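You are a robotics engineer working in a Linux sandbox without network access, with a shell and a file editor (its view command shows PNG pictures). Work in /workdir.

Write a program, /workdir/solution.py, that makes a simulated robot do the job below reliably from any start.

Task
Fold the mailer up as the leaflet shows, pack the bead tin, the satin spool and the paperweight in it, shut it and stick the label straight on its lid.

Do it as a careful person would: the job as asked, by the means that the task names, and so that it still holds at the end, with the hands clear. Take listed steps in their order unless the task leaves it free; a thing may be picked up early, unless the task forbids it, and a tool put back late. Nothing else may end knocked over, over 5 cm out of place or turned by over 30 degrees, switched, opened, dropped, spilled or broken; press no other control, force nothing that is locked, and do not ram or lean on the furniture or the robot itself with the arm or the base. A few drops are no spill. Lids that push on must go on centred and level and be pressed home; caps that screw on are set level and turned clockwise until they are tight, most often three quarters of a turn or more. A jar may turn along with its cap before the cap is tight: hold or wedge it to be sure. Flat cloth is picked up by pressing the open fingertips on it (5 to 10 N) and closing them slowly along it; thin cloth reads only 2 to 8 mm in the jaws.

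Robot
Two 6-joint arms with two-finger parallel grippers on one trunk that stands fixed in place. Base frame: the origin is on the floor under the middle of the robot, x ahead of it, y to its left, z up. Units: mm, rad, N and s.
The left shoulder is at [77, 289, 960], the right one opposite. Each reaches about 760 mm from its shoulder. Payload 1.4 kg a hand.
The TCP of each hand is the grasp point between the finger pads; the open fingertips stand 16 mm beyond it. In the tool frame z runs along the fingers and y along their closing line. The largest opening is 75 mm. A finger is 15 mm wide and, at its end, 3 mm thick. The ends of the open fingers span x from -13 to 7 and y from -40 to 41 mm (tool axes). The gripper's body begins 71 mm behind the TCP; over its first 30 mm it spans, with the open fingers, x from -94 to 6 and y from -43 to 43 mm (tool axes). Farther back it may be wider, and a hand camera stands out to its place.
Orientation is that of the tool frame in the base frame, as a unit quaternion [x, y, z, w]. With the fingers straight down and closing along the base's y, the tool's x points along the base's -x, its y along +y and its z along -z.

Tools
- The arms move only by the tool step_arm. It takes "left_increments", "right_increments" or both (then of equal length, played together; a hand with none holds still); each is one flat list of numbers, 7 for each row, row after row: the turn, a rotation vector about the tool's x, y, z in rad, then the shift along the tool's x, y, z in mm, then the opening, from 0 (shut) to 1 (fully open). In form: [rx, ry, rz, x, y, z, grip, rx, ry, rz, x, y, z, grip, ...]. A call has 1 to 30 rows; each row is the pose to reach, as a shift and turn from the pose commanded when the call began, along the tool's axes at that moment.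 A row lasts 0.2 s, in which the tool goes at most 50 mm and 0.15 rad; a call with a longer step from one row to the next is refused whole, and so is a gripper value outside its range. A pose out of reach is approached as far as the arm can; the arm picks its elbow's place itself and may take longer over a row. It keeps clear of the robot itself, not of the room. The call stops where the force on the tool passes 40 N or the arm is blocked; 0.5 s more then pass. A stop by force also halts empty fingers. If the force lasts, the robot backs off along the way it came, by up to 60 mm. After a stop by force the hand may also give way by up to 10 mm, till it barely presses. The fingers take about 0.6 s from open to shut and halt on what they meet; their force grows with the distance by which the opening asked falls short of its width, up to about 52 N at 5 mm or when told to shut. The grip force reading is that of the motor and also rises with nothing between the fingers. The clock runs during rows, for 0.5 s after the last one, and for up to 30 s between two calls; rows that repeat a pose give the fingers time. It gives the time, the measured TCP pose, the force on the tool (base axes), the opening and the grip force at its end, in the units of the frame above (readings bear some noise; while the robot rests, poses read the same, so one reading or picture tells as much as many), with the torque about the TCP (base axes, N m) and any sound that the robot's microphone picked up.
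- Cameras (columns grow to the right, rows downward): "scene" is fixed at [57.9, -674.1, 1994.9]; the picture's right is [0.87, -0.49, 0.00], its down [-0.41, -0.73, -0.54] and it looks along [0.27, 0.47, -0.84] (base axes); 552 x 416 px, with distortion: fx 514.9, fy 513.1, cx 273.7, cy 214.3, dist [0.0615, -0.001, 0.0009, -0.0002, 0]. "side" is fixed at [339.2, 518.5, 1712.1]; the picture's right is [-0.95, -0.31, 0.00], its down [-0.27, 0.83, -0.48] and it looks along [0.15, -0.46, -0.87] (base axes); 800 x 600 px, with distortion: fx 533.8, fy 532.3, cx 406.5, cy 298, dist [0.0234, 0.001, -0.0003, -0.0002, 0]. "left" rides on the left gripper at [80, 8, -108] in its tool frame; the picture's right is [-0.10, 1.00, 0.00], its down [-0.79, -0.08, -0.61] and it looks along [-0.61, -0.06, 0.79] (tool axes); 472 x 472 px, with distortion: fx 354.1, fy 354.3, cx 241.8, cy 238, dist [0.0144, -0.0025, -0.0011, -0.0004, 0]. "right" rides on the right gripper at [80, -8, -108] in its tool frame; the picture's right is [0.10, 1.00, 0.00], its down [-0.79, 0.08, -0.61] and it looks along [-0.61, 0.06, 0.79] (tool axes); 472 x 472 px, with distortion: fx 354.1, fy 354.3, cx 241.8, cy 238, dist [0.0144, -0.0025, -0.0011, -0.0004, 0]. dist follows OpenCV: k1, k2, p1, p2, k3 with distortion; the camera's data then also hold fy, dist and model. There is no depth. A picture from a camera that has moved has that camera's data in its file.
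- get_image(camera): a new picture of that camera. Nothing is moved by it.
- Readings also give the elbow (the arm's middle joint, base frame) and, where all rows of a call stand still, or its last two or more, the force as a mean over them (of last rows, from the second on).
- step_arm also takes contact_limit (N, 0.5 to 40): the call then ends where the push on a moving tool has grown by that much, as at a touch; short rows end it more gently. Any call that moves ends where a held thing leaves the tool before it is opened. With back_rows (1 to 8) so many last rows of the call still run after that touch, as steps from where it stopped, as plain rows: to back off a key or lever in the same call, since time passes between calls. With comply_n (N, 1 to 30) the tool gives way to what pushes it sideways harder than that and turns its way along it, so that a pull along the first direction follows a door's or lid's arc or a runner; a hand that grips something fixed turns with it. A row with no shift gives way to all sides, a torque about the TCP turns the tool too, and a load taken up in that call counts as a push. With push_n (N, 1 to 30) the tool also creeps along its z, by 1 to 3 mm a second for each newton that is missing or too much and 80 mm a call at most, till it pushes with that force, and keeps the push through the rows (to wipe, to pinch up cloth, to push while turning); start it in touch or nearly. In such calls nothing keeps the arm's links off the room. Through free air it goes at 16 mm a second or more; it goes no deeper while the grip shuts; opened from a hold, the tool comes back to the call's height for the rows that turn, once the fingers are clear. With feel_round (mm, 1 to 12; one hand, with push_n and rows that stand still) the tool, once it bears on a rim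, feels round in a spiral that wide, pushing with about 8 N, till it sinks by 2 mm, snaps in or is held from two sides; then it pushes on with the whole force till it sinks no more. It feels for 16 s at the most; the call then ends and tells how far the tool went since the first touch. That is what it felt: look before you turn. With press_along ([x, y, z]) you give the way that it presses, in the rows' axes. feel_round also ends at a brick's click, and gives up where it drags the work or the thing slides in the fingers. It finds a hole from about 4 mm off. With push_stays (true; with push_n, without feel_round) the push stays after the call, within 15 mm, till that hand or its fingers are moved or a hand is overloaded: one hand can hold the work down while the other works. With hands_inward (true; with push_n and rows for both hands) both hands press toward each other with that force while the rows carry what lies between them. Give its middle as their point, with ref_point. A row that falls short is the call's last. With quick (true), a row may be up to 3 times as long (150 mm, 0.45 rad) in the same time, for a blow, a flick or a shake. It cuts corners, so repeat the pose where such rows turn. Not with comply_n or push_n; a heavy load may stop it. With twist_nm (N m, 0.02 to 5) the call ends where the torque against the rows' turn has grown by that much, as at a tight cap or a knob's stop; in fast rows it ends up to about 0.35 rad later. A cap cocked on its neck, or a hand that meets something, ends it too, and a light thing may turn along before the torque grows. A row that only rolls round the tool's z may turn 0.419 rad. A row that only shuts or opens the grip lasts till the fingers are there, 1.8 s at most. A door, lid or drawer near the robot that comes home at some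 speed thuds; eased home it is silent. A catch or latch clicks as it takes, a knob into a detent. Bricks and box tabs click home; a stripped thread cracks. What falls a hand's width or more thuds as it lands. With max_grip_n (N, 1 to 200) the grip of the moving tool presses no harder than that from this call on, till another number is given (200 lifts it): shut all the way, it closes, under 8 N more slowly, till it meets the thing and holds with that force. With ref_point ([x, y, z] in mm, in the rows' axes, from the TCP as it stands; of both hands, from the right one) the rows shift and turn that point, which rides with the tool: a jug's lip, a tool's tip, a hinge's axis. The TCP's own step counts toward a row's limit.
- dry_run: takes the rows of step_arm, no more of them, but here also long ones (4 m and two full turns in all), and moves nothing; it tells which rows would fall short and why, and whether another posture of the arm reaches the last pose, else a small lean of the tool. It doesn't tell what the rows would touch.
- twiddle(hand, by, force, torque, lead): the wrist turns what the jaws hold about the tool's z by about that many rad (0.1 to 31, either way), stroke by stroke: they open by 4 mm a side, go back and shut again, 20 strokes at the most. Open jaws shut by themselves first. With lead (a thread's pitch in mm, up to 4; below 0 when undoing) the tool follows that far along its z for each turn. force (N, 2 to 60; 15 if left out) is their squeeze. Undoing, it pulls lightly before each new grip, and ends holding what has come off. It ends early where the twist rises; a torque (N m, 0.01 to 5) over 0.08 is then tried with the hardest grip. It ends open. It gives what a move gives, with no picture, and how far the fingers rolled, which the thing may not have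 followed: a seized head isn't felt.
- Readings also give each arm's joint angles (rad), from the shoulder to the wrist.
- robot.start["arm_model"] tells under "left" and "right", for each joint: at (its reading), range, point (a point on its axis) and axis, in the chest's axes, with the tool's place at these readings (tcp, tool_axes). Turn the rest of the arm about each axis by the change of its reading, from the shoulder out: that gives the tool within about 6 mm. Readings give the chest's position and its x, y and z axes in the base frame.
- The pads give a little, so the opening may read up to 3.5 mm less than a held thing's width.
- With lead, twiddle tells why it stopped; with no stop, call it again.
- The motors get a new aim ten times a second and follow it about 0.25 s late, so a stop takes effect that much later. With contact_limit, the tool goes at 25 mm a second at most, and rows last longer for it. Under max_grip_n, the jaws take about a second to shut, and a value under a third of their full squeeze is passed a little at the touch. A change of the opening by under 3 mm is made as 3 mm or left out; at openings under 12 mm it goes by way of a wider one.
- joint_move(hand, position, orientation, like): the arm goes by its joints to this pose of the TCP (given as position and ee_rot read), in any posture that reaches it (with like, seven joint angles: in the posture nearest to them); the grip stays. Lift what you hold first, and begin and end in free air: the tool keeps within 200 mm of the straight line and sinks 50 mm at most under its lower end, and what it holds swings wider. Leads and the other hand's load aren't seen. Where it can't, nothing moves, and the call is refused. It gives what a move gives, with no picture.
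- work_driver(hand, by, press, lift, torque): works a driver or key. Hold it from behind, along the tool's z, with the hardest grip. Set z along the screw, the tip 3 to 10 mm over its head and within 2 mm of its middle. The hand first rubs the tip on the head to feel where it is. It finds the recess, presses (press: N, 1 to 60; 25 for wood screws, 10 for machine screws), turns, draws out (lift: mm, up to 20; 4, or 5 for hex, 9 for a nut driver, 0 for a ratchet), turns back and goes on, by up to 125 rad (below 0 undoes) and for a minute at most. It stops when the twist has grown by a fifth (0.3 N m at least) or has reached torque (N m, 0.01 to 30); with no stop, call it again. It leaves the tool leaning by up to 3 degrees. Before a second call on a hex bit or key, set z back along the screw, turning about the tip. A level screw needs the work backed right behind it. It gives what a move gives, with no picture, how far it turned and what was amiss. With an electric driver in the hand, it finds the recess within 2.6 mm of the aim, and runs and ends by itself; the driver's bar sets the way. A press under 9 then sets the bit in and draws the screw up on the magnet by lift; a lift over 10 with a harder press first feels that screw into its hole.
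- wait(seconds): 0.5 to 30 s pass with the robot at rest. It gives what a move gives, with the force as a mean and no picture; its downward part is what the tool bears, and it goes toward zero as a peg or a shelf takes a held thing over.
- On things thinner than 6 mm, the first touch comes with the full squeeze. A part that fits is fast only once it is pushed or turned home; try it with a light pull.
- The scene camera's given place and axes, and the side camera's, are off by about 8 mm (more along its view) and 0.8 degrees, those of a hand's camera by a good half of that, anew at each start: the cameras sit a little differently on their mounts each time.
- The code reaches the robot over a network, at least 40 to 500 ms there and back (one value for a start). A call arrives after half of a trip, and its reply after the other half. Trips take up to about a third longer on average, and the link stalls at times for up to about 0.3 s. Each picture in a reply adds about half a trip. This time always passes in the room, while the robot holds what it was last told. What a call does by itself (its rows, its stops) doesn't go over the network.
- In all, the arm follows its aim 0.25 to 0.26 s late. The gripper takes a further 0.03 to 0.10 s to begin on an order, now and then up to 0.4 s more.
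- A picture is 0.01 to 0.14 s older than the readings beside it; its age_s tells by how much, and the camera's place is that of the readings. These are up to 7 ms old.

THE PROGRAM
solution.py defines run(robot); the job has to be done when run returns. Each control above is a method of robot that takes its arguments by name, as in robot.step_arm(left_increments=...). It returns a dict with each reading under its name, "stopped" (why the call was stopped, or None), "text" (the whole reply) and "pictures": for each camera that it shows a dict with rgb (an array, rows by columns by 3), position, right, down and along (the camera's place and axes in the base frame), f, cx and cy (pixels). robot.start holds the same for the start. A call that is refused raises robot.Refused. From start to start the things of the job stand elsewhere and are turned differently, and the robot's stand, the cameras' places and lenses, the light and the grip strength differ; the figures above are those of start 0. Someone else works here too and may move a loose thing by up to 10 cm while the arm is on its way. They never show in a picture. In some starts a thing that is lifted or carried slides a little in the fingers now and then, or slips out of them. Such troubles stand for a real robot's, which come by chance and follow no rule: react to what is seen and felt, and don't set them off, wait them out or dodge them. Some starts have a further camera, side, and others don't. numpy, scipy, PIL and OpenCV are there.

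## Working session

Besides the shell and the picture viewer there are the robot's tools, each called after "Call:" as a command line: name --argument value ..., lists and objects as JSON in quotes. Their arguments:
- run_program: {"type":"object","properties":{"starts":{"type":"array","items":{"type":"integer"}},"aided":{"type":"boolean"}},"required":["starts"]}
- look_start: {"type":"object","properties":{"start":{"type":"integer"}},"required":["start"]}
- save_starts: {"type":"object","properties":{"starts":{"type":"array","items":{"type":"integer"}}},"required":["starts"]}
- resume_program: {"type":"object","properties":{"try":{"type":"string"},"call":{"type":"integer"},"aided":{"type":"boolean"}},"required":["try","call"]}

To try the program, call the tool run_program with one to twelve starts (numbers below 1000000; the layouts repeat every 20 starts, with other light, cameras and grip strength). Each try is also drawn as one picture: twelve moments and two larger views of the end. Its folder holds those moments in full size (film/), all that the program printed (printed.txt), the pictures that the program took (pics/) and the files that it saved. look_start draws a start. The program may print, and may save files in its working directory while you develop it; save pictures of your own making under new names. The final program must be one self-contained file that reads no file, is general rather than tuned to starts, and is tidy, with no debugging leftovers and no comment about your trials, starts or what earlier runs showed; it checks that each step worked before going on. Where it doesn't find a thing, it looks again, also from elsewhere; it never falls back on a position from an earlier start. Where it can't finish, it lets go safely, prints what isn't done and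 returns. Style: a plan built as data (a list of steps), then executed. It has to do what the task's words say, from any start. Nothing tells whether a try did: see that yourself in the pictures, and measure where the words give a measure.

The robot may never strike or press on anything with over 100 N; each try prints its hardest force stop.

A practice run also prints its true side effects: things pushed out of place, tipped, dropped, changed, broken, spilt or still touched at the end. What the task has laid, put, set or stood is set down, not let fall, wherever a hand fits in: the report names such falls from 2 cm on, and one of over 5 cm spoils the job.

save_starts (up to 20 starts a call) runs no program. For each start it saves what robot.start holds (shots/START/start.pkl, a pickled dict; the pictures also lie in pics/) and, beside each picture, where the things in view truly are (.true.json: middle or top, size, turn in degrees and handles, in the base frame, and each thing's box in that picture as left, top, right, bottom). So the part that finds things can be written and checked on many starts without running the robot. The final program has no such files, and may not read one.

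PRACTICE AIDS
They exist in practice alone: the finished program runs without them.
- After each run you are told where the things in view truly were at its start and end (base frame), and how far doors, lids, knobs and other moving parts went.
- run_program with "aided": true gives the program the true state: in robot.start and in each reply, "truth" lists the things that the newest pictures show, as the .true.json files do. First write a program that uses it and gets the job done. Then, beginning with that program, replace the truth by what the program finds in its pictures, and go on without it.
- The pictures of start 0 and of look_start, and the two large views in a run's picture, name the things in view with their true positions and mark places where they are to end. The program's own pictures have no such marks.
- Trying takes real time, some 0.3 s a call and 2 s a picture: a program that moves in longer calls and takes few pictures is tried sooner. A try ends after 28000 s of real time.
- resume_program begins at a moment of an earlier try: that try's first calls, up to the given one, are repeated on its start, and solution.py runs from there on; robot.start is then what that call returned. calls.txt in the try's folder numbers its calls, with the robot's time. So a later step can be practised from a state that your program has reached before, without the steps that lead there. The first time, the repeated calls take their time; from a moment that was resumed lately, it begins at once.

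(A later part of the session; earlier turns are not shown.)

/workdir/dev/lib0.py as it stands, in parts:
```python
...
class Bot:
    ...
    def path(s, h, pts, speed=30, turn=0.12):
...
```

```bash
cd /workdir; python3 - <<'E'
from PIL import Image, ImageDraw
import glob,os
rows=[]
for s in range(212,221):
    f=sorted(glob.glob(f'runs/110_start{s}/film/*.png'))
    print(s,[os.path.basename(x) for x in f[-5:]], Image.open(f[0]).size)
    rows.append([ (s,x) for x in f[-5:]])
W,H=330,250
for k in range(2):
    rr=rows[k*5:(k+1)*5]
    im=Image.new('RGB',(W*5,H*len(rr)))
    for i,r in enumerate(rr):
        for j,(s,x) in enumerate(r):
            a=Image.open(x).convert('RGB').resize((W,H)); ImageDraw.Draw(a).text((3,3),f'{s} {os.path.basename(x)}',fill='yellow'); im.paste(a,(j*W,i*H))
    im.save(f'/tmp/check_{k}.png')
E
sed -n 2003,2045p solution.py; sed -n 2283,2300p solution.py
```

```text
212 ['07_1431s.png', '08_1578s.png', '09_1786s.png', '10_2065s.png', '11_2191s.png'] (640, 400)
213 ['07_1609s.png', '08_1824s.png', '09_2174s.png', '10_2284s.png', '11_2405s.png'] (640, 400)
214 ['07_1658s.png', '08_1822s.png', '09_2057s.png', '10_2377s.png', '11_2513s.png'] (640, 400)
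215 ['07_983s.png', '08_1212s.png', '09_1678s.png', '10_2066s.png', '11_2487s.png'] (640, 400)
216 ['07_1844s.png', '08_2205s.png', '09_2467s.png', '10_2751s.png', '11_2796s.png'] (640, 400)
217 ['07_1727s.png', '08_1974s.png', '09_2149s.png', '10_2419s.png', '11_2456s.png'] (640, 400)
218 ['07_1778s.png', '08_1973s.png', '09_2306s.png', '10_2416s.png', '11_2542s.png'] (640, 400)
219 ['07_1633s.png', '08_1853s.png', '09_2064s.png', '10_2368s.png', '11_2496s.png'] (640, 400)
220 ['07_1529s.png', '08_1741s.png', '09_2113s.png', '10_2324s.png', '11_2493s.png'] (640, 400)
    def pack(self, y, layer):
        """Take the next thing from the board, set it down in the mailer, and look that it is there."""
        def put():
            self.seek_item(name)
            if self.cramped(name):
                self.bring_out(name)
            if self.in_mailer(self.items[name].p):
                self.things.pop(name, None)
                self.travel(arm, over, OPENING)
            else:
                self.pick(name, [STOOP])
                self.set_down(name, place, rim, over)
            self.settle()
            self.tries[name] += 1
            score, _ = spot([self.view(arm.name)], name, place.p[2] + 12, closed(26 * np.array(ROUND)), [0], 10, self.in_mailer)
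            if score > 0.08 or self.tries[name] >= 3:
                self.done.add(name)

        name = min((name for name in ITEMS if name not in self.done), key=self.cramped)
        arm, place = self.right, self.box * Pose((-2, y, CARD + ITEM * layer + 6), hand(90) @ turn(Y, STOOP))
        rim, over = place.shifted((64 - ITEM * layer) * Z), place.shifted(self.box.R @ vec(-10, 0, 82 - ITEM * layer))
        room = self.rate(arm, [Key(pose, 56) for pose in (place, place.towards(rim, 0.5), rim, over)], ["floor"])
        return 16 - min(16, room[0]), put

    # ------------------------------------------------------------ shutting

    def fold_tuck(self):
        places = [(arm, "tuck", (267, arm.side * y)) for arm in self.arms for y in (40, 52)]
        return self.push(places, "tuck", 144, "lid", ((24, 1), (24, -1), (0, 0)), dwell=2, down=3)

    def fold_wing(self, side):
        """Push at the wing's foot, where that does not tip the lid."""
        def bends(a, load):
            return {"lid": self.angles["lid"] + load * np.interp(a, (20, 100, 150), (6, 0, -2))}

        wing = side + " lid wing"
        places = [(getattr(self, side), wing, (x, SIDES[side] * y)) for x, y in ((150, 114), (156, 119))]
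        return self.push(places, wing, 171, "front wall", ((24, 1), (24, -1), (0, 0)), bends, dwell=1 if self.angles[wing] < 60 else 8, down=6)

    def straighten_wing(self, side):
        """A wing that has been bent before its time is in the way of the side's flap."""
        wing = side + " lid wing"
        places = [(getattr(self, side), wing, (x, SIDES[side] * y)) for x, y in ((150, 114), (165, 122), (185, 122))]
def packed(count):
    return lambda job, tries: len(job.done & set(ITEMS)) >= count


def ear_steps(*sides):
    """A back ear takes two strokes: the hand is beside its wing in the first, and in front of it in the second."""
    strokes = {"back": [("start", 28, 88), ("fold in", 80, 150)], "front": [("fold in", 80, 150)]}
    return [Step(f"{verb} the {ear} ear", bent(ear + " ear", rest), partial(Job.fold_ear, ear=ear + " ear", peak=peak), EARS[ear], 11)
            for end in strokes for side in sides for ear in [f"{side} {end}"] for verb, rest, peak in strokes[end]]


def side_steps(side):
    places = SQUARE[side]
    start = Step(f"crease the {side} side", lambda job, tries: job.lifted(side) >= 24 - tries, partial(Job.start_side, side=side),
                 [HERE, *places], 13, tries=8)
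    walls = [Step("square the back wall", bent("back wall", 86), Job.raise_back, [HERE, *places, *ASKEW], 20, tries=7),
             Step("square the front wall", bent("front wall", 86), Job.raise_front, [HERE, *places, *ASKEW], 14, tries=7)]
    wing = Step(f"straighten the {side} wing", lambda job, tries: job.angles[side + " lid wing"] <= 10 + 3 * tries,
```

View /tmp/check_0.png

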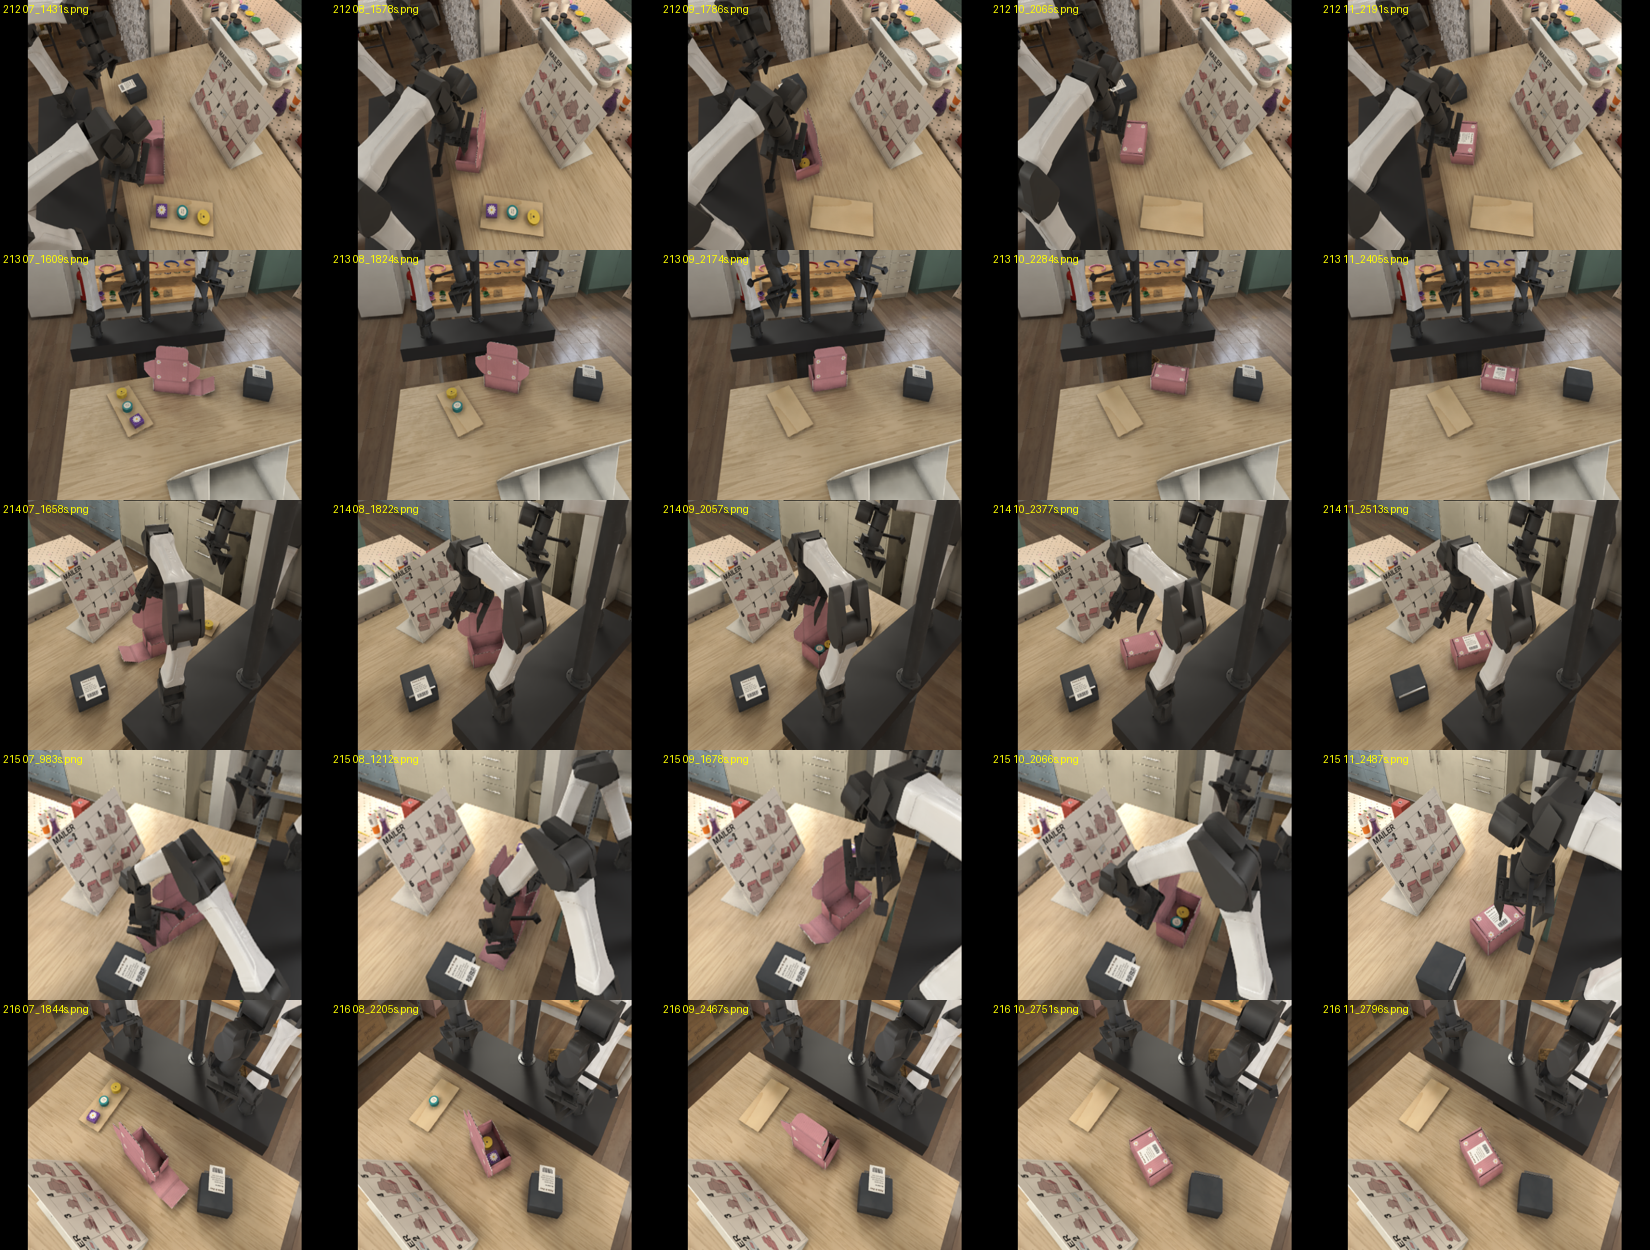

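View /tmp/check_1.png

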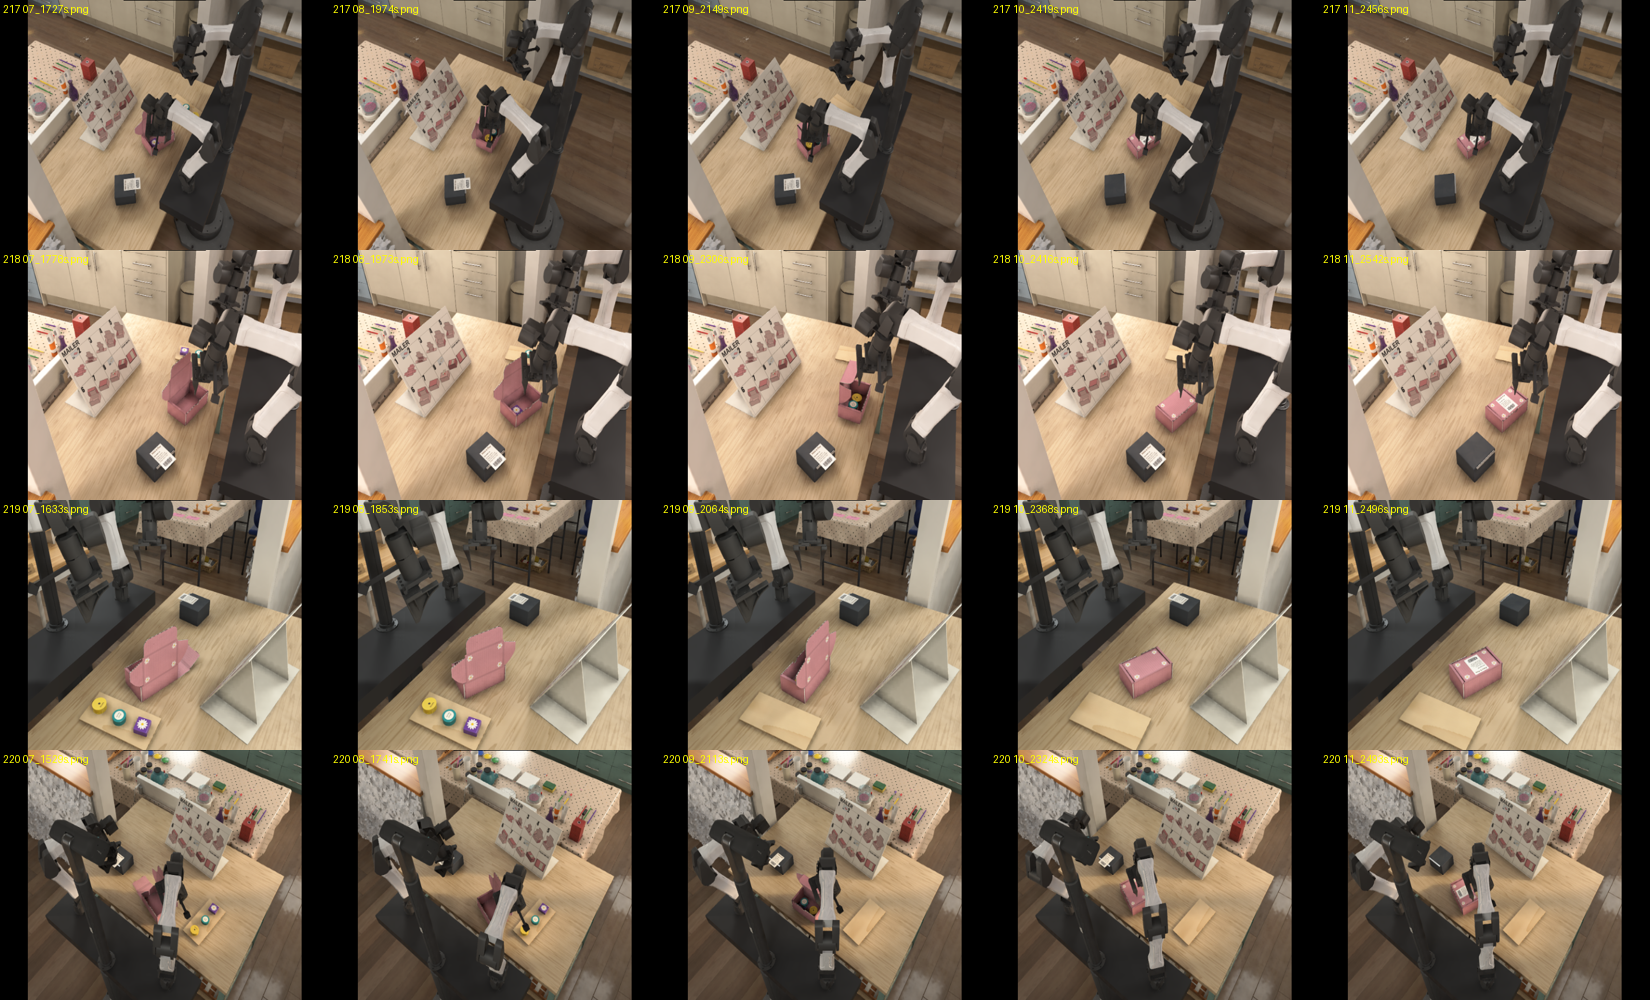

